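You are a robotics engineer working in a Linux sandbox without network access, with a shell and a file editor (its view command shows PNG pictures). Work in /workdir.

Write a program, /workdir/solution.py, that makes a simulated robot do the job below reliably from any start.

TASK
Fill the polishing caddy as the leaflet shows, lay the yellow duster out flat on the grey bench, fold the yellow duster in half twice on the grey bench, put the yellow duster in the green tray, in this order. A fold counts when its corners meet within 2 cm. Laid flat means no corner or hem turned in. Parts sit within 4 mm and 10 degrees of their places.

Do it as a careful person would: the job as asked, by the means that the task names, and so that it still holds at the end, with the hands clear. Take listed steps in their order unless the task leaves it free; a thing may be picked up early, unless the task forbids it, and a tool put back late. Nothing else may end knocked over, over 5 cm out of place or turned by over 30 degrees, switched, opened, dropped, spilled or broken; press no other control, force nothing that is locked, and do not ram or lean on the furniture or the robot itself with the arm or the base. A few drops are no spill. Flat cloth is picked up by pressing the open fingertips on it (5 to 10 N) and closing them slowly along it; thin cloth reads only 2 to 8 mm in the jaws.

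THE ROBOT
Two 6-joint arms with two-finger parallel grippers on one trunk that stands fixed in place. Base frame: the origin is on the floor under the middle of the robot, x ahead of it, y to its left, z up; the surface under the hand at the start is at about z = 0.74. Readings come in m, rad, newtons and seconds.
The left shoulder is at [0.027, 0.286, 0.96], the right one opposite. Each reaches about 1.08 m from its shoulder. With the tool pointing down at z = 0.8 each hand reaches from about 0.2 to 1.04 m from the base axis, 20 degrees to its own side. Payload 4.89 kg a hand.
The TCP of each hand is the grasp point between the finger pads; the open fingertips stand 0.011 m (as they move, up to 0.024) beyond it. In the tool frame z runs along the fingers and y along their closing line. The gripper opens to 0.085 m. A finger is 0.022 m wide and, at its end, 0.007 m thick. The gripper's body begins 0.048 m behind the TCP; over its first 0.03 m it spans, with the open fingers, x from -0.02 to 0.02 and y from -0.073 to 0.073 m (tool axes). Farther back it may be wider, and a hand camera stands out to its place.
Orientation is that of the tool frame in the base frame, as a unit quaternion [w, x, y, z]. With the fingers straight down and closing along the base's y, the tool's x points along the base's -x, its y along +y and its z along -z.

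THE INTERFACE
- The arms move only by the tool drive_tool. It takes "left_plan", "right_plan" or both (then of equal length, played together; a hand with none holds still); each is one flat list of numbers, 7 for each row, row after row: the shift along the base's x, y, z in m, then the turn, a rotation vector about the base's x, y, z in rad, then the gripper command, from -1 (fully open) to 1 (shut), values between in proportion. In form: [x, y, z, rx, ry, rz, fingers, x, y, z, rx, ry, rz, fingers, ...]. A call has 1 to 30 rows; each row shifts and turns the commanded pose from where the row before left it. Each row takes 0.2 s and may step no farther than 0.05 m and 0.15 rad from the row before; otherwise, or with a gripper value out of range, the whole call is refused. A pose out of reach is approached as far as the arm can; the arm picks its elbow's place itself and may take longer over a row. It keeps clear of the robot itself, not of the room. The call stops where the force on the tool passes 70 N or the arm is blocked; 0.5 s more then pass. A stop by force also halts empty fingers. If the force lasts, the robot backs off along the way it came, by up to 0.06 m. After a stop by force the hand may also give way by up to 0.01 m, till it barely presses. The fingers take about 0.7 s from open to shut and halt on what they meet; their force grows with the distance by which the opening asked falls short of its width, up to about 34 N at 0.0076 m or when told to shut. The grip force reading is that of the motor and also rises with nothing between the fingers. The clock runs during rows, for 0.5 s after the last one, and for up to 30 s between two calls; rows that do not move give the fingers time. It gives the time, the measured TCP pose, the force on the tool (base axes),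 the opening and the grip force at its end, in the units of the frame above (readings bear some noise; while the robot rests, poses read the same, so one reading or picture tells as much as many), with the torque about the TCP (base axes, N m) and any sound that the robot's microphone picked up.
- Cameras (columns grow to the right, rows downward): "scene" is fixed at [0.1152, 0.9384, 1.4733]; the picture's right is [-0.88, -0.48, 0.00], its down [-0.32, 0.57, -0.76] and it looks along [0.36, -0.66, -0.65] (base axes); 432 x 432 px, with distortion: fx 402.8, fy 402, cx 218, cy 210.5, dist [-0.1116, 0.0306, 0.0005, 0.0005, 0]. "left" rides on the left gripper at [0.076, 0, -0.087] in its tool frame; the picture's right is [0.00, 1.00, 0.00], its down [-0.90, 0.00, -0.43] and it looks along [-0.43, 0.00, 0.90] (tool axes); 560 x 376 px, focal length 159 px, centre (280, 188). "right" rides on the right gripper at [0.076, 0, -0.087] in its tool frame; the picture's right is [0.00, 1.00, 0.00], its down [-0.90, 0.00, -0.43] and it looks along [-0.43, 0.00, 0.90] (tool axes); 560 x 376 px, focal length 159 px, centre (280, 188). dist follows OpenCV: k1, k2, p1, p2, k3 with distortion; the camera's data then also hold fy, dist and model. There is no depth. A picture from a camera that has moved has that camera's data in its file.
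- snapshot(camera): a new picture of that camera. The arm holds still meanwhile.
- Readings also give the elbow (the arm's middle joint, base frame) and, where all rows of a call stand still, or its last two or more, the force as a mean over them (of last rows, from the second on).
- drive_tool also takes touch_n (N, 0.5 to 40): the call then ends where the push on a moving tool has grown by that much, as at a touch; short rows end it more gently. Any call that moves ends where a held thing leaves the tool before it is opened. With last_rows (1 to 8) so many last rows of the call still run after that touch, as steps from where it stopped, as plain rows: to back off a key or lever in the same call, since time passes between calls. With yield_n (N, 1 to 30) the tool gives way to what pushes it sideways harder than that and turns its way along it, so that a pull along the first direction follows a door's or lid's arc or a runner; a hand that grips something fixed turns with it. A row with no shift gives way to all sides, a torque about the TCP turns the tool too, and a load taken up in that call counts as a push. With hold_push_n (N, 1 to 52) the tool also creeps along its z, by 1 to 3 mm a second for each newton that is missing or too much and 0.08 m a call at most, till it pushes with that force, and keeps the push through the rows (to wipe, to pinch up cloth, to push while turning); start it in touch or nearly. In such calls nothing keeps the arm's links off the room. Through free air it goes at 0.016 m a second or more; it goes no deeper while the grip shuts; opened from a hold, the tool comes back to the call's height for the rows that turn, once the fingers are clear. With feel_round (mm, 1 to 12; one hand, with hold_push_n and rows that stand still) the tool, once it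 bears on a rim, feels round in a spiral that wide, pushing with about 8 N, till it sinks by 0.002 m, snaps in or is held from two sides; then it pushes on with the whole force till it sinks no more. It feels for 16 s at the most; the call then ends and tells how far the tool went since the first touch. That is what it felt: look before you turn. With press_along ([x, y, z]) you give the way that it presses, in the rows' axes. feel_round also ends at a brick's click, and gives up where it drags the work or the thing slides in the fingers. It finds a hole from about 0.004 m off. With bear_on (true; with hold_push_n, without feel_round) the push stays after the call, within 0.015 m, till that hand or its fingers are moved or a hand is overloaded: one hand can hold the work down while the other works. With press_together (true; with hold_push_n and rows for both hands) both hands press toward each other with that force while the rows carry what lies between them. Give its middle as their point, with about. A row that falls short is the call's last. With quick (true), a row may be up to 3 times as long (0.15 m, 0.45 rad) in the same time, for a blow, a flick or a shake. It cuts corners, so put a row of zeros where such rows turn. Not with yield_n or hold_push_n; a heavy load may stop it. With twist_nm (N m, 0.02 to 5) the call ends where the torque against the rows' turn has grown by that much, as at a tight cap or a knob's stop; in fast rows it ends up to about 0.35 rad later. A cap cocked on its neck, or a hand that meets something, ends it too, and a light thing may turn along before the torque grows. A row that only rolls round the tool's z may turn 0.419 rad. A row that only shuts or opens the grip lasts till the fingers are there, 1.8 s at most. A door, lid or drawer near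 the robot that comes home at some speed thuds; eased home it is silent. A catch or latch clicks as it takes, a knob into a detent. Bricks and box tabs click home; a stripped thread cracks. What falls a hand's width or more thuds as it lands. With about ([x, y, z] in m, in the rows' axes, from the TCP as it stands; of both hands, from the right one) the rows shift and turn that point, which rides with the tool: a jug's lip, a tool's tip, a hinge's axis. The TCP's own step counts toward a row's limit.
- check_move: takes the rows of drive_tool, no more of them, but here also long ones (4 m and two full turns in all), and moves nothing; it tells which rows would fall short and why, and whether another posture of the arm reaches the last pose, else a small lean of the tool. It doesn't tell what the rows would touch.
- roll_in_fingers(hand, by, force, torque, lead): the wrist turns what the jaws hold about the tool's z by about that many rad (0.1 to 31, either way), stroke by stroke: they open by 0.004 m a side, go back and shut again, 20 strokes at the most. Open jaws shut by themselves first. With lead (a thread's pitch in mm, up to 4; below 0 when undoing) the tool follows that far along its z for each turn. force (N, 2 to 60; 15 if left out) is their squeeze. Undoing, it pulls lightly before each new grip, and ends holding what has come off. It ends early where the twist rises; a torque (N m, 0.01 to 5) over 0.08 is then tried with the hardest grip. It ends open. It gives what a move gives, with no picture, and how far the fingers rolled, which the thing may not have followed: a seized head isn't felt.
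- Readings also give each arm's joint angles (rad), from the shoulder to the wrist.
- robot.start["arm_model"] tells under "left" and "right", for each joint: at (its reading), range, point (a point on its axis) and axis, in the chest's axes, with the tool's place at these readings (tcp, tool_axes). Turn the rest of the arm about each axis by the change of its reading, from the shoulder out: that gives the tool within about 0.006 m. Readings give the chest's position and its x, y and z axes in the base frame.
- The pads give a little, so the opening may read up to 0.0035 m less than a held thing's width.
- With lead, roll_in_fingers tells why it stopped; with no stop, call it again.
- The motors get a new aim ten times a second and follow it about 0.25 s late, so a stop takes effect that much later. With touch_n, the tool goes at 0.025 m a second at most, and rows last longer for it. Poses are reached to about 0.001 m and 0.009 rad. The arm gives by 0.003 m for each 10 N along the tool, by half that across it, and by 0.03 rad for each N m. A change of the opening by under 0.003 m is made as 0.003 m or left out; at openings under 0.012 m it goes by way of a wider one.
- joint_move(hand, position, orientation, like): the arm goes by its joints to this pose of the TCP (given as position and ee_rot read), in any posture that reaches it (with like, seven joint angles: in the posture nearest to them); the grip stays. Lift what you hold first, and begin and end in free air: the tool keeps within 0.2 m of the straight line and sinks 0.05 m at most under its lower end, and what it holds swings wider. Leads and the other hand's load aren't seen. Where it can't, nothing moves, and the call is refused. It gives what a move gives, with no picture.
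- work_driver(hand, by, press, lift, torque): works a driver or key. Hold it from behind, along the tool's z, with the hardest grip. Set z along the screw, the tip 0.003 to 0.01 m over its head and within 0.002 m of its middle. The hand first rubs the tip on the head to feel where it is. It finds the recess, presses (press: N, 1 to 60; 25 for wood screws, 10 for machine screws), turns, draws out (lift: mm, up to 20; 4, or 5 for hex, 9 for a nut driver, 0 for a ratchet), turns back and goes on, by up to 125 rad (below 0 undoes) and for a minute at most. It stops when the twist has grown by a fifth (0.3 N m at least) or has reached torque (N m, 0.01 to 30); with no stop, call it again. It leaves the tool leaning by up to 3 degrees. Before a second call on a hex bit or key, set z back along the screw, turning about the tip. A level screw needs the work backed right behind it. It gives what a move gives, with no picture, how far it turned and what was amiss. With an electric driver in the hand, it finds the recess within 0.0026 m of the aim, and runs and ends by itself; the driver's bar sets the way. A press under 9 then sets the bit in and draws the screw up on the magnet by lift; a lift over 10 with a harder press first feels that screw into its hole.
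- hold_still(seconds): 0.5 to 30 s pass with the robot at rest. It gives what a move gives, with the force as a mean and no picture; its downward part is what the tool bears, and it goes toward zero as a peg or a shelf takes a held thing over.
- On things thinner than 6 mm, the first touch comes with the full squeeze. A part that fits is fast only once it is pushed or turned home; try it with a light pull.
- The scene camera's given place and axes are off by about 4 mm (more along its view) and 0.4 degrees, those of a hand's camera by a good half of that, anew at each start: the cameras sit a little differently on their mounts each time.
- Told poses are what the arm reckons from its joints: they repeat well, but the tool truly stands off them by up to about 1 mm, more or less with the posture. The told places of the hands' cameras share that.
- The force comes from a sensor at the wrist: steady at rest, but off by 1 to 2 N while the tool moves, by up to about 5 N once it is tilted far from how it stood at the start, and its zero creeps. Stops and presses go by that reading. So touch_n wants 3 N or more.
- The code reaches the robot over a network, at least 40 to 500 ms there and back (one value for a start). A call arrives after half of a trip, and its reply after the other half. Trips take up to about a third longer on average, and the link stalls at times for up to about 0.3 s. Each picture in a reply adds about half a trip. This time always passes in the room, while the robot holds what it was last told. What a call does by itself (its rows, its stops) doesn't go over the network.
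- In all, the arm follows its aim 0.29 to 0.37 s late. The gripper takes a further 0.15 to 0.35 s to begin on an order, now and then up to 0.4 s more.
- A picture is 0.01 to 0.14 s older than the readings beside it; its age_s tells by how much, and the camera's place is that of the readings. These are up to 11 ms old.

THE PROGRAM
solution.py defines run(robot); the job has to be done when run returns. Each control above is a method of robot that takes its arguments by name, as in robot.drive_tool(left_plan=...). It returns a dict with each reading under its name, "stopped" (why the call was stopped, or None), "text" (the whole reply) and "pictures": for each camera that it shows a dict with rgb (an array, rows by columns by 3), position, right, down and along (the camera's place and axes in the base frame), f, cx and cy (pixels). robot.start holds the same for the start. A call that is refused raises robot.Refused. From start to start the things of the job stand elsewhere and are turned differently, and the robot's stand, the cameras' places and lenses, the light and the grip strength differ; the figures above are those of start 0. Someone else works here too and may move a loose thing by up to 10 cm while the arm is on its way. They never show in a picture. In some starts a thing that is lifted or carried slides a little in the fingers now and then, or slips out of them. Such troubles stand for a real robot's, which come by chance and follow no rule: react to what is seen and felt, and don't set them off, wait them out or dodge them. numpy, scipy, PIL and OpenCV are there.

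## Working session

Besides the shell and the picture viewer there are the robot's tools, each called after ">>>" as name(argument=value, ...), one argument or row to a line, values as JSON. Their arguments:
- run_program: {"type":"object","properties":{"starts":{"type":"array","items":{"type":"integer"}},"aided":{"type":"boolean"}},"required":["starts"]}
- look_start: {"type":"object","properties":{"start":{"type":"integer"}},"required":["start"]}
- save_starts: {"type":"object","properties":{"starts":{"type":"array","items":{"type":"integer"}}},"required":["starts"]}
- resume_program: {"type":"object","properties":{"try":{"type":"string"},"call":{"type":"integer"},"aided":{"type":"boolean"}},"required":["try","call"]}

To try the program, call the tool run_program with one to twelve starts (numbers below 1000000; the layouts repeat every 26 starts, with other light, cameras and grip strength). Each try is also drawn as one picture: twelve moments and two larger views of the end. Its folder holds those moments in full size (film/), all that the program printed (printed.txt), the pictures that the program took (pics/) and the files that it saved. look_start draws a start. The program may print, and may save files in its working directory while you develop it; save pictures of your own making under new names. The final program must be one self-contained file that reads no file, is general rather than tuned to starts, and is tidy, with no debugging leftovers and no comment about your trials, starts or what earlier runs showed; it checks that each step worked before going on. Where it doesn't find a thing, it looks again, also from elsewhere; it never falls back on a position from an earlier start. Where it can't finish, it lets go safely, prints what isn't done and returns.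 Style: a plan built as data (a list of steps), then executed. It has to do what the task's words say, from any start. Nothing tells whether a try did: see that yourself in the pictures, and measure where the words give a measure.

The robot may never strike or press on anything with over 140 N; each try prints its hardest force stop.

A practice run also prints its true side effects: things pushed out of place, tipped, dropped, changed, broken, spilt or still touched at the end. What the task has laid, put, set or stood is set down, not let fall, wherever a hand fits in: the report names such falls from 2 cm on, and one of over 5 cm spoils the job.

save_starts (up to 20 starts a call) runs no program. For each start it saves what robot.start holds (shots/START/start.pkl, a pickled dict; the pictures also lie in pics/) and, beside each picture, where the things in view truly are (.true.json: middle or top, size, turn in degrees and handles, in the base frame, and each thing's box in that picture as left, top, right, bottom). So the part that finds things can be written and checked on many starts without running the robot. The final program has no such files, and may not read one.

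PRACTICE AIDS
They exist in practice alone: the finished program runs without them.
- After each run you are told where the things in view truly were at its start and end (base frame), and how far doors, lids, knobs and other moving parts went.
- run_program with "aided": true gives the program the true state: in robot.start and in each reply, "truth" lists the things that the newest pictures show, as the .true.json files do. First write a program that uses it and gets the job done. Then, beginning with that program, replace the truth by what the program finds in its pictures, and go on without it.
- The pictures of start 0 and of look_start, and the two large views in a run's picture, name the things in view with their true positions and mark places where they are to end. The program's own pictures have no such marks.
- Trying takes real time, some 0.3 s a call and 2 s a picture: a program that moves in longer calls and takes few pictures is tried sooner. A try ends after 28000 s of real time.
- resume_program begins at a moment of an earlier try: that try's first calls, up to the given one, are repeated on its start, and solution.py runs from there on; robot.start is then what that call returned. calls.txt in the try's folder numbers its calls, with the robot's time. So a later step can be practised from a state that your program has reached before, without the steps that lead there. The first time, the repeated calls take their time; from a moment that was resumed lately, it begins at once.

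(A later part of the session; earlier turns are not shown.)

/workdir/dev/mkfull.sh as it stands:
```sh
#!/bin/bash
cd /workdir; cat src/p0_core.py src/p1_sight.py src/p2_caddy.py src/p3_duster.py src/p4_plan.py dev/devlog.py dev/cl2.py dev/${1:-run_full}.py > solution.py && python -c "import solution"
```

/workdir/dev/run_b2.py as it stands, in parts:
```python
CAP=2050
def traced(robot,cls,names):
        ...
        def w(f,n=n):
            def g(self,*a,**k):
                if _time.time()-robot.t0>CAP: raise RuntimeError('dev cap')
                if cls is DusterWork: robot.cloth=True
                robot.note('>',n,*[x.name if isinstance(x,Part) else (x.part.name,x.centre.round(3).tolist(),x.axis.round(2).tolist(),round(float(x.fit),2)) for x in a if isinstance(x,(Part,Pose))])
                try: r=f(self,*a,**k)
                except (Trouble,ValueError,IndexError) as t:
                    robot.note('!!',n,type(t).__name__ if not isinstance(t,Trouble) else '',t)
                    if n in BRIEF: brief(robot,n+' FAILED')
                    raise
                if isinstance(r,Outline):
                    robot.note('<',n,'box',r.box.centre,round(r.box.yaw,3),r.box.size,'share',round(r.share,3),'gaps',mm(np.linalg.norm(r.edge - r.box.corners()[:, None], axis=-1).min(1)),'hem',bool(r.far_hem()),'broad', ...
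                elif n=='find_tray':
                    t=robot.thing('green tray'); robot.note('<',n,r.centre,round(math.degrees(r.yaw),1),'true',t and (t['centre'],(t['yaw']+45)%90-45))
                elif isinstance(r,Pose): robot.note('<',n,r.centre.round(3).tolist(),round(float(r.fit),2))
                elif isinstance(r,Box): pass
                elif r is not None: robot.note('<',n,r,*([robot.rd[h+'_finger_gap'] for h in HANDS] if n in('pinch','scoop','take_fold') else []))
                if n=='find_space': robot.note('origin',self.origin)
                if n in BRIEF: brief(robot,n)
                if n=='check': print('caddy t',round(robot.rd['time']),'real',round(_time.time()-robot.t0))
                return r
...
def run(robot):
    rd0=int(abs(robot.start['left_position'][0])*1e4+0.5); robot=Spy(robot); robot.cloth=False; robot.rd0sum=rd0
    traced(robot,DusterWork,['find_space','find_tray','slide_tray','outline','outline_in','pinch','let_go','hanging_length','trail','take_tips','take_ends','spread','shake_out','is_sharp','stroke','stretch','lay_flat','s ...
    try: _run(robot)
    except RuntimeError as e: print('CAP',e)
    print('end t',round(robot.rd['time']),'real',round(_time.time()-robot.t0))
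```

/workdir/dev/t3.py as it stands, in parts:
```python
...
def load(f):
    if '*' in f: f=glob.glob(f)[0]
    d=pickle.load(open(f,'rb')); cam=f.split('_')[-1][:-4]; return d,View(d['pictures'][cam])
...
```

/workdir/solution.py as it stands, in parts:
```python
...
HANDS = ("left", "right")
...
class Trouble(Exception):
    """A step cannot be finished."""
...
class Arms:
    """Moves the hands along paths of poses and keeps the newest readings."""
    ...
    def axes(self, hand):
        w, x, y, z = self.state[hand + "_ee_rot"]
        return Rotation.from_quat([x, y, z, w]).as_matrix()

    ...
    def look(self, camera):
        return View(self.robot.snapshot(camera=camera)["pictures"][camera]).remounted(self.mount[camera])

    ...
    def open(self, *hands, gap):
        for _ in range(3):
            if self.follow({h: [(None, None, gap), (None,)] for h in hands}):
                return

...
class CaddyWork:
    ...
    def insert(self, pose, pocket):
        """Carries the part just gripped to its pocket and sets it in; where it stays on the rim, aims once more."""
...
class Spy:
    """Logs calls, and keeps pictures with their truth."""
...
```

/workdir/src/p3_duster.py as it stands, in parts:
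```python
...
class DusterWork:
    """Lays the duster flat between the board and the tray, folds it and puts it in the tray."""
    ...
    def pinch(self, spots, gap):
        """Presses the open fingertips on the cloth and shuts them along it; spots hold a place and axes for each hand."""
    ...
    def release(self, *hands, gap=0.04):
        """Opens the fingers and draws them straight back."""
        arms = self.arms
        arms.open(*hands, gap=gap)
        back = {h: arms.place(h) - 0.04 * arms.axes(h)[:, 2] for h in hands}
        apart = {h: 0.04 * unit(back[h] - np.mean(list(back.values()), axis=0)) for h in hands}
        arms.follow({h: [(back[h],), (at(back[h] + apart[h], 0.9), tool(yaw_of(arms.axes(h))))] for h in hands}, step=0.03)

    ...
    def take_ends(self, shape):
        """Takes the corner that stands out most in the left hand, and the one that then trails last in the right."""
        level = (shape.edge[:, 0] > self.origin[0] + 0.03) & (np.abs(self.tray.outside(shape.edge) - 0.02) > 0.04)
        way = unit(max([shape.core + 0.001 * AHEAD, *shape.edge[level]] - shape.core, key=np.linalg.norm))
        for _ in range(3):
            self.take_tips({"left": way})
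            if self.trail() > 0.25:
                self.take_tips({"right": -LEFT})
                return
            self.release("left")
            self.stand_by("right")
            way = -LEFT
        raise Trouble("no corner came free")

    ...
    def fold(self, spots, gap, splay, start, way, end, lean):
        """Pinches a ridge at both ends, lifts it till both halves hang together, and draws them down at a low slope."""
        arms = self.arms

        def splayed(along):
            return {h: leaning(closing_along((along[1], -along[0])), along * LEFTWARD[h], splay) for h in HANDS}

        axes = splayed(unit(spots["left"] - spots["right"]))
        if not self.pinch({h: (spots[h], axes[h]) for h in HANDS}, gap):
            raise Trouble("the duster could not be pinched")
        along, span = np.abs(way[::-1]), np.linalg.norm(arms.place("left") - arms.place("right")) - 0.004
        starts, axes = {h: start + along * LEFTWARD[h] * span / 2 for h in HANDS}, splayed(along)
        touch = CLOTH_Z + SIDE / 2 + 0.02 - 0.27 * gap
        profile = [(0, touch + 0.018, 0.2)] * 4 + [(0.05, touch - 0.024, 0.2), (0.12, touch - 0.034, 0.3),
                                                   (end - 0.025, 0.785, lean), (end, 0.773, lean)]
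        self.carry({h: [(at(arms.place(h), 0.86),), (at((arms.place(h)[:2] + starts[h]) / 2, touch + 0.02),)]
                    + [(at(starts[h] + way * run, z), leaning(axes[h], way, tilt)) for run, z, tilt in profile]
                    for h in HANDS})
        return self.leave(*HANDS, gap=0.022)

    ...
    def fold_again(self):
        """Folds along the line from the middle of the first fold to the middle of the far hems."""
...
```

>>> run_program(
  starts=[26,35,36,40,43,44,46,50,52,53,59,61],
  aided=true,
)

```text
start 26: the program crashed; ended at 564 s after 243 calls; force stops 0; side effects: none; picture: runs/087_start26/film.png
truly, at the start (base frame, m): green wax tin middle [0.573, -0.024, 0.767], turned 94.0 degrees; steel wool roll middle [0.454, -0.105, 0.773], turned 47.0 degrees; red touch-up pot middle [0.496, -0.189, 0.769], turned -54.0 degrees; cream touch-up pot middle [0.58, -0.095, 0.769], turned -169.0 degrees; blue polish bottle middle [0.522, -0.119, 0.797], turned -61.0 degrees; orange oil bottle middle [0.592, -0.148, 0.795], turned -45.0 degrees; round dusting brush middle [0.56, -0.21, 0.801], turned -90.0 degrees; yellow duster middle [0.647, 0.205, 0.757], its own corners [[0.722, 0.246, 0.741], [0.747, 0.159, 0.746], [0.585, 0.23, 0.742], [0.569, 0.266, 0.741]], 26% lying open; grey bench top [0.795, 0.2, 0.74], turned -90.0 degrees; duster tray top [0.566, 0.535, 0.744], turned -76.0 degrees; caddy board middle [0.605, -0.13, 0.751], turned -90.0 degrees; polishing caddy middle [0.69, -0.13, 0.761], turned -90.0 degrees; green tray middle [0.566, 0.535, 0.751], turned -76.0 degrees
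truly, at the end (base frame, m): green wax tin middle [0.573, -0.024, 0.767], turned 94.0 degrees; steel wool roll middle [0.454, -0.105, 0.773], turned 47.0 degrees; red touch-up pot middle [0.496, -0.189, 0.769], turned -54.0 degrees; cream touch-up pot middle [0.58, -0.095, 0.769], turned -169.0 degrees; blue polish bottle middle [0.522, -0.119, 0.797], turned -61.0 degrees; orange oil bottle middle [0.592, -0.148, 0.795], turned -45.0 degrees; round dusting brush middle [0.56, -0.21, 0.801], turned -90.0 degrees; yellow duster middle [0.536, 0.193, 0.743], its own corners [[0.608, 0.033, 0.741], [0.608, 0.35, 0.741], [0.605, 0.352, 0.755], [0.609, 0.04, 0.742]], 51% lying open; grey bench top [0.795, 0.2, 0.74], turned -90.0 degrees; duster tray top [0.545, 0.547, 0.744], turned -90.0 degrees; caddy board middle [0.605, -0.13, 0.751], turned -90.0 degrees; polishing caddy middle [0.69, -0.13, 0.761], turned -90.0 degrees; caddy leaflet middle [0.952, 0.099, 0.873], turned -87.0 degrees
smooth_corners t 521 [310, 313, 314, 315]
fold_once t 562 [7, 14]
Traceback (most recent call last):
  File "solution.py", line 1586, in run
    try: _run(robot)
         ~~~~^^^^^^^
  File "solution.py", line 1448, in run
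    if attempt(step.name, step.action):
       ~~~~~~~^^^^^^^^^^^^^^^^^^^^^^^^
  File "solution.py", line 1430, in attempt
    action()
    ~~~~~~^^
  File "solution.py", line 1534, in g
    try: r=f(self,*a,**k)
           ~^^^^^^^^^^^^^
  File "solution.py", line 1355, in fold_again
    if not self.fold(spots, 0.05, 0.35, self.spot(0.115, -0.168), LEFT, 0.225, 0.3).is_quartered():
           ~~~~~~~~~^^^^^^^^^^^^^^^^^^^^^^^^^^^^^^^^^^^^^^^^^^^^^^^^^^^^^^^^^^^^^^^
  File "solution.py", line 1563, in fold
    robot.nf=getattr(robot,'nf',int(robot.rd0sum))+1; gap=(0.05,0.0725)[robot.nf%2]; print(' GAP',gap)
             ~~~~~~~~~~~~~~~~~~~~~~~~~~~~~~~~~~~~~^~
TypeError: unsupported operand type(s) for +: 'function' and 'int'

start 35: the program crashed; ended at 297 s after 151 calls; force stops 0; side effects: duster tray was pushed out of place; picture: runs/087_start35/film.png
truly, at the start (base frame, m): green wax tin middle [0.477, 0.015, 0.767], turned -90.0 degrees; steel wool roll middle [0.546, -0.021, 0.773], turned 90.0 degrees; red touch-up pot middle [0.454, -0.113, 0.769], turned 162.0 degrees; cream touch-up pot middle [0.484, -0.26, 0.756], turned -180.0 degrees; blue polish bottle middle [0.564, 0.042, 0.797], turned 67.0 degrees; orange oil bottle middle [0.476, -0.056, 0.795], turned 110.0 degrees; round dusting brush middle [0.56, -0.16, 0.801], turned -90.0 degrees; yellow duster middle [0.622, 0.275, 0.761], its own corners [[0.677, 0.325, 0.741], [0.721, 0.236, 0.741], [0.62, 0.3, 0.795], [0.588, 0.359, 0.76]], 20% lying open; grey bench top [0.795, 0.25, 0.74], turned -90.0 degrees; duster tray top [0.56, 0.468, 0.744], turned -83.0 degrees; polishing caddy middle [0.69, -0.08, 0.761], turned -90.0 degrees; caddy board middle [0.605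, -0.08, 0.751], turned -90.0 degrees; caddy leaflet middle [0.859, 0.32, 0.873], turned -87.0 degrees; green tray middle [0.56, 0.468, 0.751], turned -83.0 degrees
truly, at the end (base frame, m): green wax tin middle [0.477, 0.015, 0.767], turned -90.0 degrees; steel wool roll middle [0.546, -0.021, 0.773], turned 90.0 degrees; red touch-up pot middle [0.454, -0.113, 0.769], turned 162.0 degrees; cream touch-up pot middle [0.484, -0.26, 0.756], turned -180.0 degrees; blue polish bottle middle [0.564, 0.042, 0.797], turned 67.0 degrees; orange oil bottle middle [0.476, -0.056, 0.795], turned 110.0 degrees; round dusting brush middle [0.56, -0.16, 0.801], turned -90.0 degrees; yellow duster middle [0.537, 0.243, 0.742], its own corners [[0.609, 0.085, 0.741], [0.611, 0.085, 0.743], [0.614, 0.403, 0.743], [0.611, 0.401, 0.741]], 52% lying open; grey bench top [0.795, 0.25, 0.74], turned -90.0 degrees; duster tray top [0.544, 0.598, 0.744], turned -90.0 degrees; caddy board middle [0.605, -0.08, 0.751], turned -90.0 degrees; caddy leaflet middle [0.859, 0.32, 0.873], turned -87.0 degrees; polishing caddy middle [0.69, -0.08, 0.761], turned -90.0 degrees
smooth_corners t 260 [316, 316, 317, 318]
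fold_once t 296 [3, 4]
Traceback (most recent call last):
  File "solution.py", line 1586, in run
    try: _run(robot)
         ~~~~^^^^^^^
  File "solution.py", line 1448, in run
    if attempt(step.name, step.action):
       ~~~~~~~^^^^^^^^^^^^^^^^^^^^^^^^
  File "solution.py", line 1430, in attempt
    action()
    ~~~~~~^^
  File "solution.py", line 1534, in g
    try: r=f(self,*a,**k)
           ~^^^^^^^^^^^^^
  File "solution.py", line 1355, in fold_again
    if not self.fold(spots, 0.05, 0.35, self.spot(0.115, -0.168), LEFT, 0.225, 0.3).is_quartered():
           ~~~~~~~~~^^^^^^^^^^^^^^^^^^^^^^^^^^^^^^^^^^^^^^^^^^^^^^^^^^^^^^^^^^^^^^^
  File "solution.py", line 1563, in fold
    robot.nf=getattr(robot,'nf',int(robot.rd0sum))+1; gap=(0.05,0.0725)[robot.nf%2]; print(' GAP',gap)
             ~~~~~~~~~~~~~~~~~~~~~~~~~~~~~~~~~~~~~^~
TypeError: unsupported operand type(s) for +: 'function' and 'int'

start 36: the program crashed; ended at 359 s after 151 calls; force stops 0; side effects: duster tray was pushed out of place; picture: runs/087_start36/film.png
truly, at the start (base frame, m): green wax tin middle [0.482, 0.089, 0.765], turned 102.0 degrees; steel wool roll middle [0.552, -0.037, 0.773], turned -155.0 degrees; red touch-up pot middle [0.642, -0.16, 0.769], turned 169.0 degrees; cream touch-up pot middle [0.553, -0.145, 0.769], turned -126.0 degrees; blue polish bottle middle [0.61, 0.05, 0.797], turned -90.0 degrees; orange oil bottle middle [0.637, -0.008, 0.795], turned 125.0 degrees; round dusting brush middle [0.61, -0.11, 0.801], turned -90.0 degrees; yellow duster middle [0.667, 0.32, 0.763], its own corners [[0.718, 0.352, 0.741], [0.752, 0.27, 0.741], [0.701, 0.326, 0.791], [0.64, 0.415, 0.757]], 20% lying open; grey bench top [0.845, 0.3, 0.74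], turned -90.0 degrees; duster tray top [0.64, 0.504, 0.744], turned -85.0 degrees; caddy board middle [0.655, -0.03, 0.751], turned -90.0 degrees; polishing caddy middle [0.74, -0.03, 0.761], turned -90.0 degrees; green tray middle [0.64, 0.504, 0.751], turned -85.0 degrees; caddy leaflet middle [0.937, 0.364, 0.873], turned -105.0 degrees
truly, at the end (base frame, m): green wax tin middle [0.471, 0.083, 0.763], turned 104.0 degrees; steel wool roll middle [0.552, -0.037, 0.773], turned -155.0 degrees; red touch-up pot middle [0.642, -0.16, 0.769], turned 169.0 degrees; cream touch-up pot middle [0.553, -0.145, 0.769], turned -126.0 degrees; blue polish bottle middle [0.61, 0.05, 0.797], turned -90.0 degrees; orange oil bottle middle [0.637, -0.008, 0.795], turned 125.0 degrees; round dusting brush middle [0.61, -0.11, 0.801], turned -90.0 degrees; yellow duster middle [0.586, 0.294, 0.742], its own corners [[0.661, 0.45, 0.742], [0.661, 0.138, 0.742], [0.659, 0.135, 0.741], [0.658, 0.451, 0.741]], 53% lying open; grey bench top [0.845, 0.3, 0.74], turned -90.0 degrees; duster tray top [0.594, 0.646, 0.744], turned -90.0 degrees; caddy board middle [0.655, -0.03, 0.751], turned -90.0 degrees; caddy leaflet middle [0.937, 0.364, 0.873], turned -105.0 degrees; polishing caddy middle [0.74, -0.03, 0.761], turned -90.0 degrees
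smooth_corners t 315 [311, 315, 317, 318]
fold_once t 356 [3, 4]
Traceback (most recent call last):
  File "solution.py", line 1586, in run
    try: _run(robot)
         ~~~~^^^^^^^
  File "solution.py", line 1448, in run
    if attempt(step.name, step.action):
       ~~~~~~~^^^^^^^^^^^^^^^^^^^^^^^^
  File "solution.py", line 1430, in attempt
    action()
    ~~~~~~^^
  File "solution.py", line 1534, in g
    try: r=f(self,*a,**k)
           ~^^^^^^^^^^^^^
  File "solution.py", line 1355, in fold_again
    if not self.fold(spots, 0.05, 0.35, self.spot(0.115, -0.168), LEFT, 0.225, 0.3).is_quartered():
           ~~~~~~~~~^^^^^^^^^^^^^^^^^^^^^^^^^^^^^^^^^^^^^^^^^^^^^^^^^^^^^^^^^^^^^^^
  File "solution.py", line 1563, in fold
    robot.nf=getattr(robot,'nf',int(robot.rd0sum))+1; gap=(0.05,0.0725)[robot.nf%2]; print(' GAP',gap)
             ~~~~~~~~~~~~~~~~~~~~~~~~~~~~~~~~~~~~~^~
TypeError: unsupported operand type(s) for +: 'function' and 'int'

start 40: the program ran to its end; ended at 581 s after 252 calls; force stops 2, the hardest at 78 N; side effects: duster tray was pushed out of place; duster is still touched; picture: runs/087_start40/film.png
truly, at the start (base frame, m): green wax tin middle [0.48, -0.006, 0.767], turned 71.0 degrees; steel wool roll middle [0.445, -0.118, 0.773], turned 72.0 degrees; red touch-up pot middle [0.469, -0.267, 0.769], turned 5.0 degrees; cream touch-up pot middle [0.536, -0.262, 0.769], turned -144.0 degrees; blue polish bottle middle [0.562, -0.025, 0.797], turned -93.0 degrees; orange oil bottle middle [0.512, -0.108, 0.795], turned 11.0 degrees; round dusting brush middle [0.56, -0.21, 0.801], turned -90.0 degrees; yellow duster middle [0.603, 0.186, 0.762], its own corners [[0.676, 0.233, 0.741], [0.69, 0.131, 0.745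], [0.612, 0.205, 0.802], [0.593, 0.277, 0.741]], 20% lying open; grey bench top [0.795, 0.2, 0.74], turned -90.0 degrees; duster tray top [0.571, 0.42, 0.744], turned -95.0 degrees; caddy board middle [0.605, -0.13, 0.751], turned -90.0 degrees; polishing caddy middle [0.69, -0.13, 0.761], turned -90.0 degrees; green tray middle [0.571, 0.42, 0.751], turned -95.0 degrees; caddy leaflet middle [0.925, 0.226, 0.873], turned -79.0 degrees
truly, at the end (base frame, m): green wax tin middle [0.472, -0.02, 0.767], turned 74.0 degrees; steel wool roll middle [0.446, -0.12, 0.773], turned 72.0 degrees; red touch-up pot middle [0.47, -0.268, 0.769], turned 5.0 degrees; cream touch-up pot middle [0.537, -0.263, 0.769], turned -144.0 degrees; blue polish bottle middle [0.562, -0.035, 0.797], turned -93.0 degrees; orange oil bottle middle [0.513, -0.109, 0.795], turned 11.0 degrees; round dusting brush middle [0.561, -0.211, 0.801], turned -90.0 degrees; yellow duster middle [0.48, 0.184, 0.752], its own corners [[0.551, 0.176, 0.746], [0.434, 0.28, 0.745], [0.539, 0.12, 0.741], [0.456, 0.039, 0.75]], 28% lying open; grey bench top [0.795, 0.2, 0.74], turned -90.0 degrees; duster tray top [0.544, 0.554, 0.744], turned -90.0 degrees; caddy board middle [0.606, -0.131, 0.751], turned -90.0 degrees; green tray middle [0.544, 0.554, 0.751], turned -90.0 degrees; polishing caddy middle [0.691, -0.131, 0.761], turned -90.0 degrees
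lay the duster flat: stopped in row 22 (right hand): the force on the tool passed its limit at 78 N (the readings are from after the stop); the commanded pose is now the measured one
lay the duster flat: stopped in row 23 (right hand): the force on the tool passed its limit at 75 N (the readings are from after the stop); the commanded pose is now the measured one
CAP dev cap
end t 581 real 2108

start 43: the program crashed; ended at 566 s after 258 calls; force stops 0; side effects: duster tray was pushed out of place; picture: runs/087_start43/film.png
truly, at the start (base frame, m): green wax tin middle [0.496, -0.04, 0.767], turned -74.0 degrees; steel wool roll middle [0.558, -0.286, 0.769], turned -97.0 degrees; red touch-up pot middle [0.626, -0.315, 0.756], turned 176.0 degrees; cream touch-up pot middle [0.441, -0.131, 0.769], turned 114.0 degrees; blue polish bottle middle [0.581, -0.047, 0.797], turned 28.0 degrees; orange oil bottle middle [0.502, -0.173, 0.795], turned 118.0 degrees; round dusting brush middle [0.56, -0.21, 0.801], turned -90.0 degrees; yellow duster middle [0.619, 0.231, 0.757], its own corners [[0.668, 0.274, 0.741], [0.73, 0.233, 0.746], [0.525, 0.215, 0.741], [0.516, 0.26, 0.741]], 23% lying open; grey bench top [0.795, 0.2, 0.74], turned -90.0 degrees; duster tray top [0.536, 0.459, 0.744], turned -95.0 degrees; caddy board middle [0.605, -0.13, 0.751], turned -90.0 degrees; polishing caddy middle [0.69, -0.13, 0.761], turned -90.0 degrees; caddy leaflet middle [0.855, 0.271, 0.873], turned -96.0 degrees
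truly, at the end (base frame, m): green wax tin middle [0.496, -0.04, 0.767], turned -74.0 degrees; steel wool roll middle [0.558, -0.286, 0.769], turned -97.0 degrees; red touch-up pot middle [0.626, -0.315, 0.756], turned 176.0 degrees; cream touch-up pot middle [0.441, -0.131, 0.769], turned 114.0 degrees; blue polish bottle middle [0.581, -0.047, 0.797], turned 28.0 degrees; orange oil bottle middle [0.502, -0.173, 0.795], turned 118.0 degrees; round dusting brush middle [0.56, -0.21, 0.801], turned -90.0 degrees; yellow duster middle [0.535, 0.193, 0.742], its own corners [[0.602, 0.033, 0.743], [0.608, 0.348, 0.744], [0.61, 0.354, 0.745], [0.608, 0.041, 0.741]], 53% lying open; grey bench top [0.795, 0.2, 0.74], turned -90.0 degrees; duster tray top [0.545, 0.55, 0.744], turned -90.0 degrees; caddy board middle [0.605, -0.13, 0.751], turned -90.0 degrees; caddy leaflet middle [0.855, 0.271, 0.873], turned -96.0 degrees; polishing caddy middle [0.69, -0.13, 0.761], turned -90.0 degrees
smooth_corners t 529 [311, 312, 313, 315]
fold_once t 565 [6, 10]
Traceback (most recent call last):
  File "solution.py", line 1586, in run
    try: _run(robot)
         ~~~~^^^^^^^
  File "solution.py", line 1448, in run
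    if attempt(step.name, step.action):
       ~~~~~~~^^^^^^^^^^^^^^^^^^^^^^^^
  File "solution.py", line 1430, in attempt
    action()
    ~~~~~~^^
  File "solution.py", line 1534, in g
    try: r=f(self,*a,**k)
           ~^^^^^^^^^^^^^
  File "solution.py", line 1355, in fold_again
    if not self.fold(spots, 0.05, 0.35, self.spot(0.115, -0.168), LEFT, 0.225, 0.3).is_quartered():
           ~~~~~~~~~^^^^^^^^^^^^^^^^^^^^^^^^^^^^^^^^^^^^^^^^^^^^^^^^^^^^^^^^^^^^^^^
  File "solution.py", line 1563, in fold
    robot.nf=getattr(robot,'nf',int(robot.rd0sum))+1; gap=(0.05,0.0725)[robot.nf%2]; print(' GAP',gap)
             ~~~~~~~~~~~~~~~~~~~~~~~~~~~~~~~~~~~~~^~
TypeError: unsupported operand type(s) for +: 'function' and 'int'

start 44: the program crashed; ended at 391 s after 190 calls; force stops 0; side effects: duster tray was pushed out of place; picture: runs/087_start44/film.png
truly, at the start (base frame, m): green wax tin middle [0.477, -0.035, 0.767], turned -90.0 degrees; steel wool roll middle [0.491, -0.166, 0.773], turned 174.0 degrees; red touch-up pot middle [0.578, -0.263, 0.769], turned 111.0 degrees; cream touch-up pot middle [0.452, -0.253, 0.769], turned -31.0 degrees; blue polish bottle middle [0.574, -0.077, 0.797], turned -126.0 degrees; orange oil bottle middle [0.495, -0.101, 0.795], turned 71.0 degrees; round dusting brush middle [0.56, -0.21, 0.801], turned -90.0 degrees; yellow duster middle [0.574, 0.238, 0.763], its own corners [[0.611, 0.283, 0.741], [0.676, 0.243, 0.741], [0.542, 0.253, 0.802], [0.534, 0.31, 0.752]], 18% lying open; grey bench top [0.795, 0.2, 0.74], turned -90.0 degrees; duster tray top [0.573, 0.428, 0.744], turned -87.0 degrees; caddy leaflet middle [0.939, 0.12, 0.873], turned -79.0 degrees; polishing caddy middle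 [0.69, -0.13, 0.761], turned -90.0 degrees; caddy board middle [0.605, -0.13, 0.751], turned -90.0 degrees; green tray middle [0.573, 0.428, 0.751], turned -87.0 degrees
truly, at the end (base frame, m): green wax tin middle [0.477, -0.035, 0.767], turned -90.0 degrees; steel wool roll middle [0.491, -0.166, 0.773], turned 174.0 degrees; red touch-up pot middle [0.578, -0.263, 0.769], turned 111.0 degrees; cream touch-up pot middle [0.452, -0.253, 0.769], turned -31.0 degrees; blue polish bottle middle [0.574, -0.077, 0.797], turned -127.0 degrees; orange oil bottle middle [0.495, -0.101, 0.795], turned 71.0 degrees; round dusting brush middle [0.56, -0.21, 0.801], turned -90.0 degrees; yellow duster middle [0.536, 0.197, 0.742], its own corners [[0.61, 0.037, 0.741], [0.608, 0.354, 0.741], [0.611, 0.356, 0.743], [0.611, 0.04, 0.744]], 53% lying open; grey bench top [0.795, 0.2, 0.74], turned -90.0 degrees; duster tray top [0.545, 0.551, 0.744], turned -90.0 degrees; caddy board middle [0.605, -0.13, 0.751], turned -90.0 degrees; polishing caddy middle [0.69, -0.13, 0.761], turned -90.0 degrees; caddy leaflet middle [0.939, 0.12, 0.873], turned -79.0 degrees
smooth_corners t 353 [314, 315, 317, 319]
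fold_once t 389 [4, 4]
Traceback (most recent call last):
  File "solution.py", line 1586, in run
    try: _run(robot)
         ~~~~^^^^^^^
  File "solution.py", line 1448, in run
    if attempt(step.name, step.action):
       ~~~~~~~^^^^^^^^^^^^^^^^^^^^^^^^
  File "solution.py", line 1430, in attempt
    action()
    ~~~~~~^^
  File "solution.py", line 1534, in g
    try: r=f(self,*a,**k)
           ~^^^^^^^^^^^^^
  File "solution.py", line 1355, in fold_again
    if not self.fold(spots, 0.05, 0.35, self.spot(0.115, -0.168), LEFT, 0.225, 0.3).is_quartered():
           ~~~~~~~~~^^^^^^^^^^^^^^^^^^^^^^^^^^^^^^^^^^^^^^^^^^^^^^^^^^^^^^^^^^^^^^^
  File "solution.py", line 1563, in fold
    robot.nf=getattr(robot,'nf',int(robot.rd0sum))+1; gap=(0.05,0.0725)[robot.nf%2]; print(' GAP',gap)
             ~~~~~~~~~~~~~~~~~~~~~~~~~~~~~~~~~~~~~^~
TypeError: unsupported operand type(s) for +: 'function' and 'int'

start 46: the program crashed; ended at 436 s after 190 calls; force stops 0; side effects: duster tray was pushed out of place; picture: runs/087_start46/film.png
truly, at the start (base frame, m): green wax tin middle [0.476, 0.087, 0.764], turned -35.0 degrees; steel wool roll middle [0.527, -0.013, 0.773], turned -90.0 degrees; red touch-up pot middle [0.631, -0.062, 0.769], turned 151.0 degrees; cream touch-up pot middle [0.601, -0.206, 0.756], turned 2.0 degrees; blue polish bottle middle [0.593, 0.073, 0.797], turned -6.0 degrees; orange oil bottle middle [0.595, 0.01, 0.795], turned -36.0 degrees; round dusting brush middle [0.61, -0.11, 0.801], turned -90.0 degrees; yellow duster middle [0.698, 0.341, 0.763], its own corners [[0.754, 0.353, 0.741], [0.776, 0.279, 0.742], [0.68, 0.374, 0.799], [0.729, 0.434, 0.741]], 19% lying open; grey bench top [0.845, 0.3, 0.74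], turned -90.0 degrees; duster tray top [0.633, 0.603, 0.744], turned -75.0 degrees; caddy leaflet middle [0.957, 0.347, 0.873], turned -98.0 degrees; caddy board middle [0.655, -0.03, 0.751], turned -90.0 degrees; polishing caddy middle [0.74, -0.03, 0.761], turned -90.0 degrees; green tray middle [0.633, 0.603, 0.751], turned -75.0 degrees
truly, at the end (base frame, m): green wax tin middle [0.476, 0.087, 0.764], turned -35.0 degrees; steel wool roll middle [0.527, -0.013, 0.773], turned -90.0 degrees; red touch-up pot middle [0.631, -0.062, 0.769], turned 151.0 degrees; cream touch-up pot middle [0.601, -0.206, 0.756], turned 2.0 degrees; blue polish bottle middle [0.593, 0.073, 0.797], turned -6.0 degrees; orange oil bottle middle [0.595, 0.01, 0.795], turned -36.0 degrees; round dusting brush middle [0.61, -0.11, 0.801], turned -90.0 degrees; yellow duster middle [0.586, 0.295, 0.742], its own corners [[0.659, 0.137, 0.741], [0.657, 0.453, 0.741], [0.66, 0.454, 0.742], [0.661, 0.137, 0.743]], 53% lying open; grey bench top [0.845, 0.3, 0.74], turned -90.0 degrees; duster tray top [0.595, 0.651, 0.744], turned -90.0 degrees; caddy board middle [0.655, -0.03, 0.751], turned -90.0 degrees; polishing caddy middle [0.74, -0.03, 0.761], turned -90.0 degrees; caddy leaflet middle [0.957, 0.347, 0.873], turned -98.0 degrees
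smooth_corners t 395 [314, 314, 316, 317]
fold_once t 434 [3, 3]
Traceback (most recent call last):
  File "solution.py", line 1586, in run
    try: _run(robot)
         ~~~~^^^^^^^
  File "solution.py", line 1448, in run
    if attempt(step.name, step.action):
       ~~~~~~~^^^^^^^^^^^^^^^^^^^^^^^^
  File "solution.py", line 1430, in attempt
    action()
    ~~~~~~^^
  File "solution.py", line 1534, in g
    try: r=f(self,*a,**k)
           ~^^^^^^^^^^^^^
  File "solution.py", line 1355, in fold_again
    if not self.fold(spots, 0.05, 0.35, self.spot(0.115, -0.168), LEFT, 0.225, 0.3).is_quartered():
           ~~~~~~~~~^^^^^^^^^^^^^^^^^^^^^^^^^^^^^^^^^^^^^^^^^^^^^^^^^^^^^^^^^^^^^^^
  File "solution.py", line 1563, in fold
    robot.nf=getattr(robot,'nf',int(robot.rd0sum))+1; gap=(0.05,0.0725)[robot.nf%2]; print(' GAP',gap)
             ~~~~~~~~~~~~~~~~~~~~~~~~~~~~~~~~~~~~~^~
TypeError: unsupported operand type(s) for +: 'function' and 'int'

start 50: the program ran to its end; ended at 529 s after 223 calls; force stops 0; side effects: duster is still touched; picture: runs/087_start50/film.png
truly, at the start (base frame, m): green wax tin middle [0.522, -0.045, 0.767], turned -72.0 degrees; steel wool roll middle [0.477, -0.113, 0.773], turned -90.0 degrees; red touch-up pot middle [0.447, -0.208, 0.769], turned -118.0 degrees; cream touch-up pot middle [0.495, -0.308, 0.756], turned -3.0 degrees; blue polish bottle middle [0.542, -0.114, 0.797], turned -170.0 degrees; orange oil bottle middle [0.497, -0.178, 0.795], turned -97.0 degrees; round dusting brush middle [0.56, -0.21, 0.801], turned -90.0 degrees; yellow duster middle [0.536, 0.174, 0.761], its own corners [[0.587, 0.218, 0.741], [0.634, 0.13, 0.741], [0.504, 0.206, 0.788], [0.512, 0.245, 0.741]], 22%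 lying open; grey bench top [0.795, 0.2, 0.74], turned -90.0 degrees; duster tray top [0.551, 0.547, 0.744], turned -90.0 degrees; polishing caddy middle [0.69, -0.13, 0.761], turned -90.0 degrees; caddy board middle [0.605, -0.13, 0.751], turned -90.0 degrees; caddy leaflet middle [0.854, 0.294, 0.873], turned -87.0 degrees
truly, at the end (base frame, m): green wax tin middle [0.522, -0.045, 0.767], turned -72.0 degrees; steel wool roll middle [0.477, -0.113, 0.773], turned -90.0 degrees; red touch-up pot middle [0.447, -0.208, 0.769], turned -118.0 degrees; cream touch-up pot middle [0.495, -0.308, 0.756], turned -3.0 degrees; blue polish bottle middle [0.542, -0.114, 0.797], turned -170.0 degrees; orange oil bottle middle [0.497, -0.178, 0.795], turned -97.0 degrees; round dusting brush middle [0.56, -0.21, 0.801], turned -90.0 degrees; yellow duster middle [0.491, 0.187, 0.755], its own corners [[0.467, 0.339, 0.772], [0.546, 0.299, 0.744], [0.51, 0.032, 0.743], [0.483, 0.048, 0.769]], 33% lying open; grey bench top [0.795, 0.2, 0.74], turned -90.0 degrees; duster tray top [0.551, 0.547, 0.744], turned -90.0 degrees; caddy board middle [0.605, -0.13, 0.751], turned -90.0 degrees; green tray middle [0.551, 0.547, 0.751], turned -90.0 degrees; polishing caddy middle [0.69, -0.13, 0.761], turned -90.0 degrees; caddy leaflet middle [0.854, 0.294, 0.873], turned -87.0 degrees
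CAP dev cap
end t 529 real 2063

start 52: the program crashed; ended at 373 s after 171 calls; force stops 0; side effects: none; picture: runs/087_start52/film.png
truly, at the start (base frame, m): green wax tin middle [0.573, -0.024, 0.767], turned 94.0 degrees; steel wool roll middle [0.454, -0.105, 0.773], turned 47.0 degrees; red touch-up pot middle [0.496, -0.189, 0.769], turned -54.0 degrees; cream touch-up pot middle [0.58, -0.095, 0.769], turned -169.0 degrees; blue polish bottle middle [0.522, -0.119, 0.797], turned -61.0 degrees; orange oil bottle middle [0.592, -0.148, 0.795], turned -45.0 degrees; round dusting brush middle [0.56, -0.21, 0.801], turned -90.0 degrees; yellow duster middle [0.647, 0.205, 0.757], its own corners [[0.722, 0.246, 0.741], [0.747, 0.159, 0.746], [0.585, 0.23, 0.742], [0.57, 0.266, 0.741]], 26% lying open; grey bench top [0.795, 0.2, 0.74], turned -90.0 degrees; duster tray top [0.566, 0.535, 0.744], turned -76.0 degrees; caddy board middle [0.605, -0.13, 0.751], turned -90.0 degrees; caddy leaflet middle [0.952, 0.099, 0.873], turned -87.0 degrees; polishing caddy middle [0.69, -0.13, 0.761], turned -90.0 degrees
truly, at the end (base frame, m): green wax tin middle [0.573, -0.024, 0.767], turned 94.0 degrees; steel wool roll middle [0.454, -0.105, 0.773], turned 47.0 degrees; red touch-up pot middle [0.496, -0.189, 0.769], turned -54.0 degrees; cream touch-up pot middle [0.58, -0.095, 0.769], turned -169.0 degrees; blue polish bottle middle [0.522, -0.119, 0.797], turned -61.0 degrees; orange oil bottle middle [0.592, -0.148, 0.795], turned -45.0 degrees; round dusting brush middle [0.56, -0.21, 0.801], turned -90.0 degrees; yellow duster middle [0.537, 0.193, 0.742], its own corners [[0.61, 0.353, 0.742], [0.611, 0.037, 0.742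], [0.61, 0.033, 0.741], [0.611, 0.349, 0.741]], 52% lying open; grey bench top [0.795, 0.2, 0.74], turned -90.0 degrees; duster tray top [0.545, 0.547, 0.744], turned -90.0 degrees; caddy board middle [0.605, -0.13, 0.751], turned -90.0 degrees; polishing caddy middle [0.69, -0.13, 0.761], turned -90.0 degrees; caddy leaflet middle [0.952, 0.099, 0.873], turned -87.0 degrees
smooth_corners t 335 [311, 316, 316, 316]
fold_once t 371 [4, 4]
Traceback (most recent call last):
  File "solution.py", line 1586, in run
    try: _run(robot)
         ~~~~^^^^^^^
  File "solution.py", line 1448, in run
    if attempt(step.name, step.action):
       ~~~~~~~^^^^^^^^^^^^^^^^^^^^^^^^
  File "solution.py", line 1430, in attempt
    action()
    ~~~~~~^^
  File "solution.py", line 1534, in g
    try: r=f(self,*a,**k)
           ~^^^^^^^^^^^^^
  File "solution.py", line 1355, in fold_again
    if not self.fold(spots, 0.05, 0.35, self.spot(0.115, -0.168), LEFT, 0.225, 0.3).is_quartered():
           ~~~~~~~~~^^^^^^^^^^^^^^^^^^^^^^^^^^^^^^^^^^^^^^^^^^^^^^^^^^^^^^^^^^^^^^^
  File "solution.py", line 1563, in fold
    robot.nf=getattr(robot,'nf',int(robot.rd0sum))+1; gap=(0.05,0.0725)[robot.nf%2]; print(' GAP',gap)
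             ~~~~~~~~~~~~~~~~~~~~~~~~~~~~~~~~~~~~~^~
TypeError: unsupported operand type(s) for +: 'function' and 'int'

start 53: the program crashed; ended at 333 s after 150 calls; force stops 0; side effects: none; picture: runs/087_start53/film.png
truly, at the start (base frame, m): green wax tin middle [0.544, -0.029, 0.767], turned 176.0 degrees; steel wool roll middle [0.498, -0.155, 0.773], turned 41.0 degrees; red touch-up pot middle [0.495, -0.223, 0.769], turned 45.0 degrees; cream touch-up pot middle [0.56, -0.245, 0.769], turned 127.0 degrees; blue polish bottle middle [0.61, -0.05, 0.797], turned -90.0 degrees; orange oil bottle middle [0.581, -0.167, 0.795], turned -157.0 degrees; round dusting brush middle [0.61, -0.21, 0.801], turned -90.0 degrees; yellow duster middle [0.641, 0.199, 0.758], its own corners [[0.705, 0.241, 0.741], [0.737, 0.153, 0.741], [0.605, 0.224, 0.758], [0.604, 0.304, 0.741]], 26% lying open; grey bench top [0.845, 0.2, 0.74], turned -90.0 degrees; duster tray top [0.616, 0.511, 0.744], turned -101.0 degrees; caddy board middle [0.655, -0.13, 0.751], turned -90.0 degrees; polishing caddy middle [0.74, -0.13, 0.761], turned -90.0 degrees; caddy leaflet middle [0.89, 0.311, 0.873], turned -93.0 degrees; green tray middle [0.616, 0.511, 0.751], turned -101.0 degrees
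truly, at the end (base frame, m): green wax tin middle [0.544, -0.029, 0.767], turned 176.0 degrees; steel wool roll middle [0.498, -0.155, 0.773], turned 41.0 degrees; red touch-up pot middle [0.495, -0.223, 0.769], turned 45.0 degrees; cream touch-up pot middle [0.56, -0.245, 0.769], turned 127.0 degrees; blue polish bottle middle [0.61, -0.05, 0.797], turned -90.0 degrees; orange oil bottle middle [0.581, -0.167, 0.795], turned -157.0 degrees; round dusting brush middle [0.61, -0.21, 0.801], turned -90.0 degrees; yellow duster middle [0.586, 0.196, 0.742], its own corners [[0.66, 0.038, 0.741], [0.657, 0.352, 0.741], [0.66, 0.356, 0.744], [0.661, 0.039, 0.744]], 53% lying open; grey bench top [0.845, 0.2, 0.74], turned -90.0 degrees; duster tray top [0.594, 0.551, 0.744], turned -90.0 degrees; caddy board middle [0.655, -0.13, 0.751], turned -90.0 degrees; caddy leaflet middle [0.89, 0.311, 0.873], turned -93.0 degrees; polishing caddy middle [0.74, -0.13, 0.761], turned -90.0 degrees
smooth_corners t 293 [310, 316, 317, 319]
fold_once t 330 [3, 6]
Traceback (most recent call last):
  File "solution.py", line 1586, in run
    try: _run(robot)
         ~~~~^^^^^^^
  File "solution.py", line 1448, in run
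    if attempt(step.name, step.action):
       ~~~~~~~^^^^^^^^^^^^^^^^^^^^^^^^
  File "solution.py", line 1430, in attempt
    action()
    ~~~~~~^^
  File "solution.py", line 1534, in g
    try: r=f(self,*a,**k)
           ~^^^^^^^^^^^^^
  File "solution.py", line 1355, in fold_again
    if not self.fold(spots, 0.05, 0.35, self.spot(0.115, -0.168), LEFT, 0.225, 0.3).is_quartered():
           ~~~~~~~~~^^^^^^^^^^^^^^^^^^^^^^^^^^^^^^^^^^^^^^^^^^^^^^^^^^^^^^^^^^^^^^^
  File "solution.py", line 1563, in fold
    robot.nf=getattr(robot,'nf',int(robot.rd0sum))+1; gap=(0.05,0.0725)[robot.nf%2]; print(' GAP',gap)
             ~~~~~~~~~~~~~~~~~~~~~~~~~~~~~~~~~~~~~^~
TypeError: unsupported operand type(s) for +: 'function' and 'int'

start 59: the program ran to its end; ended at 527 s after 233 calls; force stops 0; side effects: duster tray was pushed out of place; duster is still touched; picture: runs/087_start59/film.png
truly, at the start (base frame, m): green wax tin middle [0.477, -0.035, 0.767], turned -90.0 degrees; steel wool roll middle [0.441, -0.164, 0.773], turned -25.0 degrees; red touch-up pot middle [0.505, -0.184, 0.769], turned 127.0 degrees; cream touch-up pot middle [0.509, -0.244, 0.769], turned -94.0 degrees; blue polish bottle middle [0.54, -0.031, 0.797], turned 6.0 degrees; orange oil bottle middle [0.596, -0.126, 0.795], turned -176.0 degrees; round dusting brush middle [0.56, -0.21, 0.801], turned -90.0 degrees; yellow duster middle [0.657, 0.194, 0.764], its own corners [[0.693, 0.245, 0.741], [0.755, 0.183, 0.741], [0.636, 0.222, 0.801], [0.613, 0.283, 0.741]], 19% lying open; grey bench top [0.795, 0.2, 0.74], turned -90.0 degrees; duster tray top [0.664, 0.533, 0.744], turned -73.0 degrees; caddy board middle [0.605, -0.13, 0.751], turned -90.0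 degrees; polishing caddy middle [0.69, -0.13, 0.761], turned -90.0 degrees; caddy leaflet middle [0.922, 0.084, 0.873], turned -88.0 degrees; green tray middle [0.664, 0.533, 0.751], turned -73.0 degrees
truly, at the end (base frame, m): green wax tin middle [0.477, -0.035, 0.767], turned -90.0 degrees; steel wool roll middle [0.441, -0.164, 0.773], turned -25.0 degrees; red touch-up pot middle [0.505, -0.184, 0.769], turned 127.0 degrees; cream touch-up pot middle [0.509, -0.244, 0.769], turned -94.0 degrees; blue polish bottle middle [0.54, -0.031, 0.797], turned 6.0 degrees; orange oil bottle middle [0.596, -0.126, 0.795], turned -176.0 degrees; round dusting brush middle [0.56, -0.21, 0.801], turned -90.0 degrees; yellow duster middle [0.518, 0.278, 0.777], its own corners [[0.471, 0.293, 0.741], [0.548, 0.404, 0.831], [0.516, 0.284, 0.741], [0.586, 0.102, 0.759]], 33% lying open; grey bench top [0.795, 0.2, 0.74], turned -90.0 degrees; duster tray top [0.546, 0.551, 0.744], turned -90.0 degrees; green tray middle [0.546, 0.551, 0.751], turned -90.0 degrees; caddy board middle [0.605, -0.13, 0.751], turned -90.0 degrees; polishing caddy middle [0.69, -0.13, 0.761], turned -90.0 degrees
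CAP dev cap
end t 527 real 2060

start 61: the program crashed; ended at 565 s after 266 calls; force stops 0; side effects: duster tray was pushed out of place; picture: runs/087_start61/film.png
truly, at the start (base frame, m): green wax tin middle [0.477, 0.015, 0.767], turned -90.0 degrees; steel wool roll middle [0.546, -0.021, 0.773], turned 90.0 degrees; red touch-up pot middle [0.454, -0.113, 0.769], turned 162.0 degrees; cream touch-up pot middle [0.484, -0.26, 0.756], turned -180.0 degrees; blue polish bottle middle [0.564, 0.042, 0.797], turned 67.0 degrees; orange oil bottle middle [0.476, -0.056, 0.795], turned 110.0 degrees; round dusting brush middle [0.56, -0.16, 0.801], turned -90.0 degrees; yellow duster middle [0.622, 0.275, 0.761], its own corners [[0.677, 0.326, 0.741], [0.721, 0.237, 0.741], [0.62, 0.3, 0.795], [0.588, 0.359, 0.76]], 20% lying open; grey bench top [0.795, 0.25, 0.74], turned -90.0 degrees; duster tray top [0.56, 0.468, 0.744], turned -83.0 degrees; caddy leaflet middle [0.859, 0.32, 0.873], turned -87.0 degrees; polishing caddy middle [0.69, -0.08, 0.761], turned -90.0 degrees; caddy board middle [0.605, -0.08, 0.751], turned -90.0 degrees; green tray middle [0.56, 0.468, 0.751], turned -83.0 degrees
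truly, at the end (base frame, m): green wax tin middle [0.477, 0.015, 0.767], turned -90.0 degrees; steel wool roll middle [0.546, -0.021, 0.773], turned 90.0 degrees; red touch-up pot middle [0.454, -0.113, 0.769], turned 162.0 degrees; cream touch-up pot middle [0.484, -0.26, 0.756], turned -180.0 degrees; blue polish bottle middle [0.557, 0.039, 0.797], turned 64.0 degrees; orange oil bottle middle [0.476, -0.056, 0.795], turned 110.0 degrees; round dusting brush middle [0.56, -0.16, 0.801], turned -90.0 degrees; yellow duster middle [0.536, 0.241, 0.742], its own corners [[0.607, 0.081, 0.741], [0.609, 0.086, 0.742], [0.614, 0.399, 0.743], [0.612, 0.398, 0.741]], 51% lying open; grey bench top [0.795, 0.25, 0.74], turned -90.0 degrees; duster tray top [0.544, 0.597, 0.744], turned -90.0 degrees; caddy board middle [0.605, -0.08, 0.751], turned -90.0 degrees; caddy leaflet middle [0.859, 0.32, 0.873], turned -87.0 degrees; polishing caddy middle [0.69, -0.08, 0.761], turned -90.0 degrees
smooth_corners t 525 [312, 315, 315, 318]
fold_once t 562 [3, 5]
Traceback (most recent call last):
  File "solution.py", line 1586, in run
    try: _run(robot)
         ~~~~^^^^^^^
  File "solution.py", line 1448, in run
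    if attempt(step.name, step.action):
       ~~~~~~~^^^^^^^^^^^^^^^^^^^^^^^^
  File "solution.py", line 1430, in attempt
    action()
    ~~~~~~^^
  File "solution.py", line 1534, in g
    try: r=f(self,*a,**k)
           ~^^^^^^^^^^^^^
  File "solution.py", line 1355, in fold_again
    if not self.fold(spots, 0.05, 0.35, self.spot(0.115, -0.168), LEFT, 0.225, 0.3).is_quartered():
           ~~~~~~~~~^^^^^^^^^^^^^^^^^^^^^^^^^^^^^^^^^^^^^^^^^^^^^^^^^^^^^^^^^^^^^^^
  File "solution.py", line 1563, in fold
    robot.nf=getattr(robot,'nf',int(robot.rd0sum))+1; gap=(0.05,0.0725)[robot.nf%2]; print(' GAP',gap)
             ~~~~~~~~~~~~~~~~~~~~~~~~~~~~~~~~~~~~~^~
TypeError: unsupported operand type(s) for +: 'function' and 'int'
```

```bash
cd /workdir
python - <<'E'
p='src/p3_duster.py'; s=open(p).read()
old='''        if not self.pinch({h: (spots[h], axes[h]) for h in HANDS}, gap):
            raise Trouble("the duster could not be pinched")
'''
new='''        for _ in range(3):
            if self.pinch({h: (spots[h], axes[h]) for h in HANDS}, gap) and max(map(arms.gap, HANDS)) < 0.008:
                break
            self.release(*HANDS, gap=gap)
        else:
            raise Trouble("no sharp ridge could be pinched")
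'''
assert old in s; s=s.replace(old,new); open(p,'w').write(s)
p='dev/run_b2.py'; s=open(p).read()
s=s.replace("robot.nf=getattr(robot,'nf',int(robot.rd0sum))+1; gap=(0.05,0.0725)[robot.nf%2]; print(' GAP',gap)","NF[0]+=1; gap=(0.05,0.0725)[NF[0]%2]; print(' GAP',gap)")
s=s.replace("CAP=2050","CAP=1900; NF=[0]")
s=s.replace("robot.rd0sum=rd0","NF[0]=rd0")
s=s.replace("if n=='find_space':","if n=='pinch' and 'carry' in self.__dict__: print(' pinch',[robot.rd[h+'_finger_gap'] for h in HANDS])\n                if n=='find_space':")
s=s.replace("if _time.time()-robot.t0>CAP: raise","if _time.time()-robot.t0>CAP+(350 if ON[0] else 0): raise")
s=s.replace("NF=[0]","NF=[0]; ON=[0]")
s=s.replace("if cls is DusterWork: robot.cloth=True","if cls is DusterWork: robot.cloth=True\n                if n in ('fold_once','lay_flat'): ON[0]=n=='fold_once'")
open(p,'w').write(s)
E
bash dev/mkfull.sh run_b2
cat > /tmp/mock.py <<'E'
import sys,os,types; sys.path.insert(0,'/workdir'); os.chdir('/tmp')
import solution as S, numpy as np, pickle, glob
f=sorted(glob.glob('/workdir/runs/087_start35/**/snap*_left.pkl',recursive=True))[-1]
d=pickle.load(open(f,'rb'))
class R:
    Refused=Exception
    start=d
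    def __getattr__(s,n):
        def c(**k):
            r=dict(d); r['stopped']=None; r['left_finger_gap']=r['right_finger_gap']=0.0045; return r
        return c
robot=S.Spy(R()); robot.cloth=True
S.traced(robot,S.DusterWork,['outline','outline_in','pinch','fold_once','fold_again','take_fold'])
arms=S.Arms(robot); w=S.DusterWork(arms,None); w.origin=np.array([0.42,0.243])
arms.travel=lambda *a,**k:None
def follow(paths,**k):
    for h,p in paths.items():
        for q in p:
            if len(q)>2 and q[2] is not None: arms.asked[h]=q[2]
    arms.state.update(robot.drive_tool())
arms.follow=follow; arms.go=lambda *a,**k:None; arms.move=arms.go; arms.rise=arms.go
arms.look_down_on=lambda *a,**k:arms.look('left')
try: w.fold_again()
except S.Trouble as t: print('trouble',t)
E
python /tmp/mock.py
```

```text
 GAP 0.0725
 pinch [0.0045, 0.0045]
 ledge [3, 2] moved UL TL UR TR [[0, 0], [0, 0], [0, 0], [0, 0]] [0.0045, 0.0045] snap 2
 laid [[3, 160, 1], [0, 158, -1], [0, -159, 1], [-2, -159, -1]] top 0.749 box [160, 320] [4, 4, 4, 7] snap 3 oy [420, 243]
fold_again FAILED t 297 [3, 4]
trouble the second fold is not even
```

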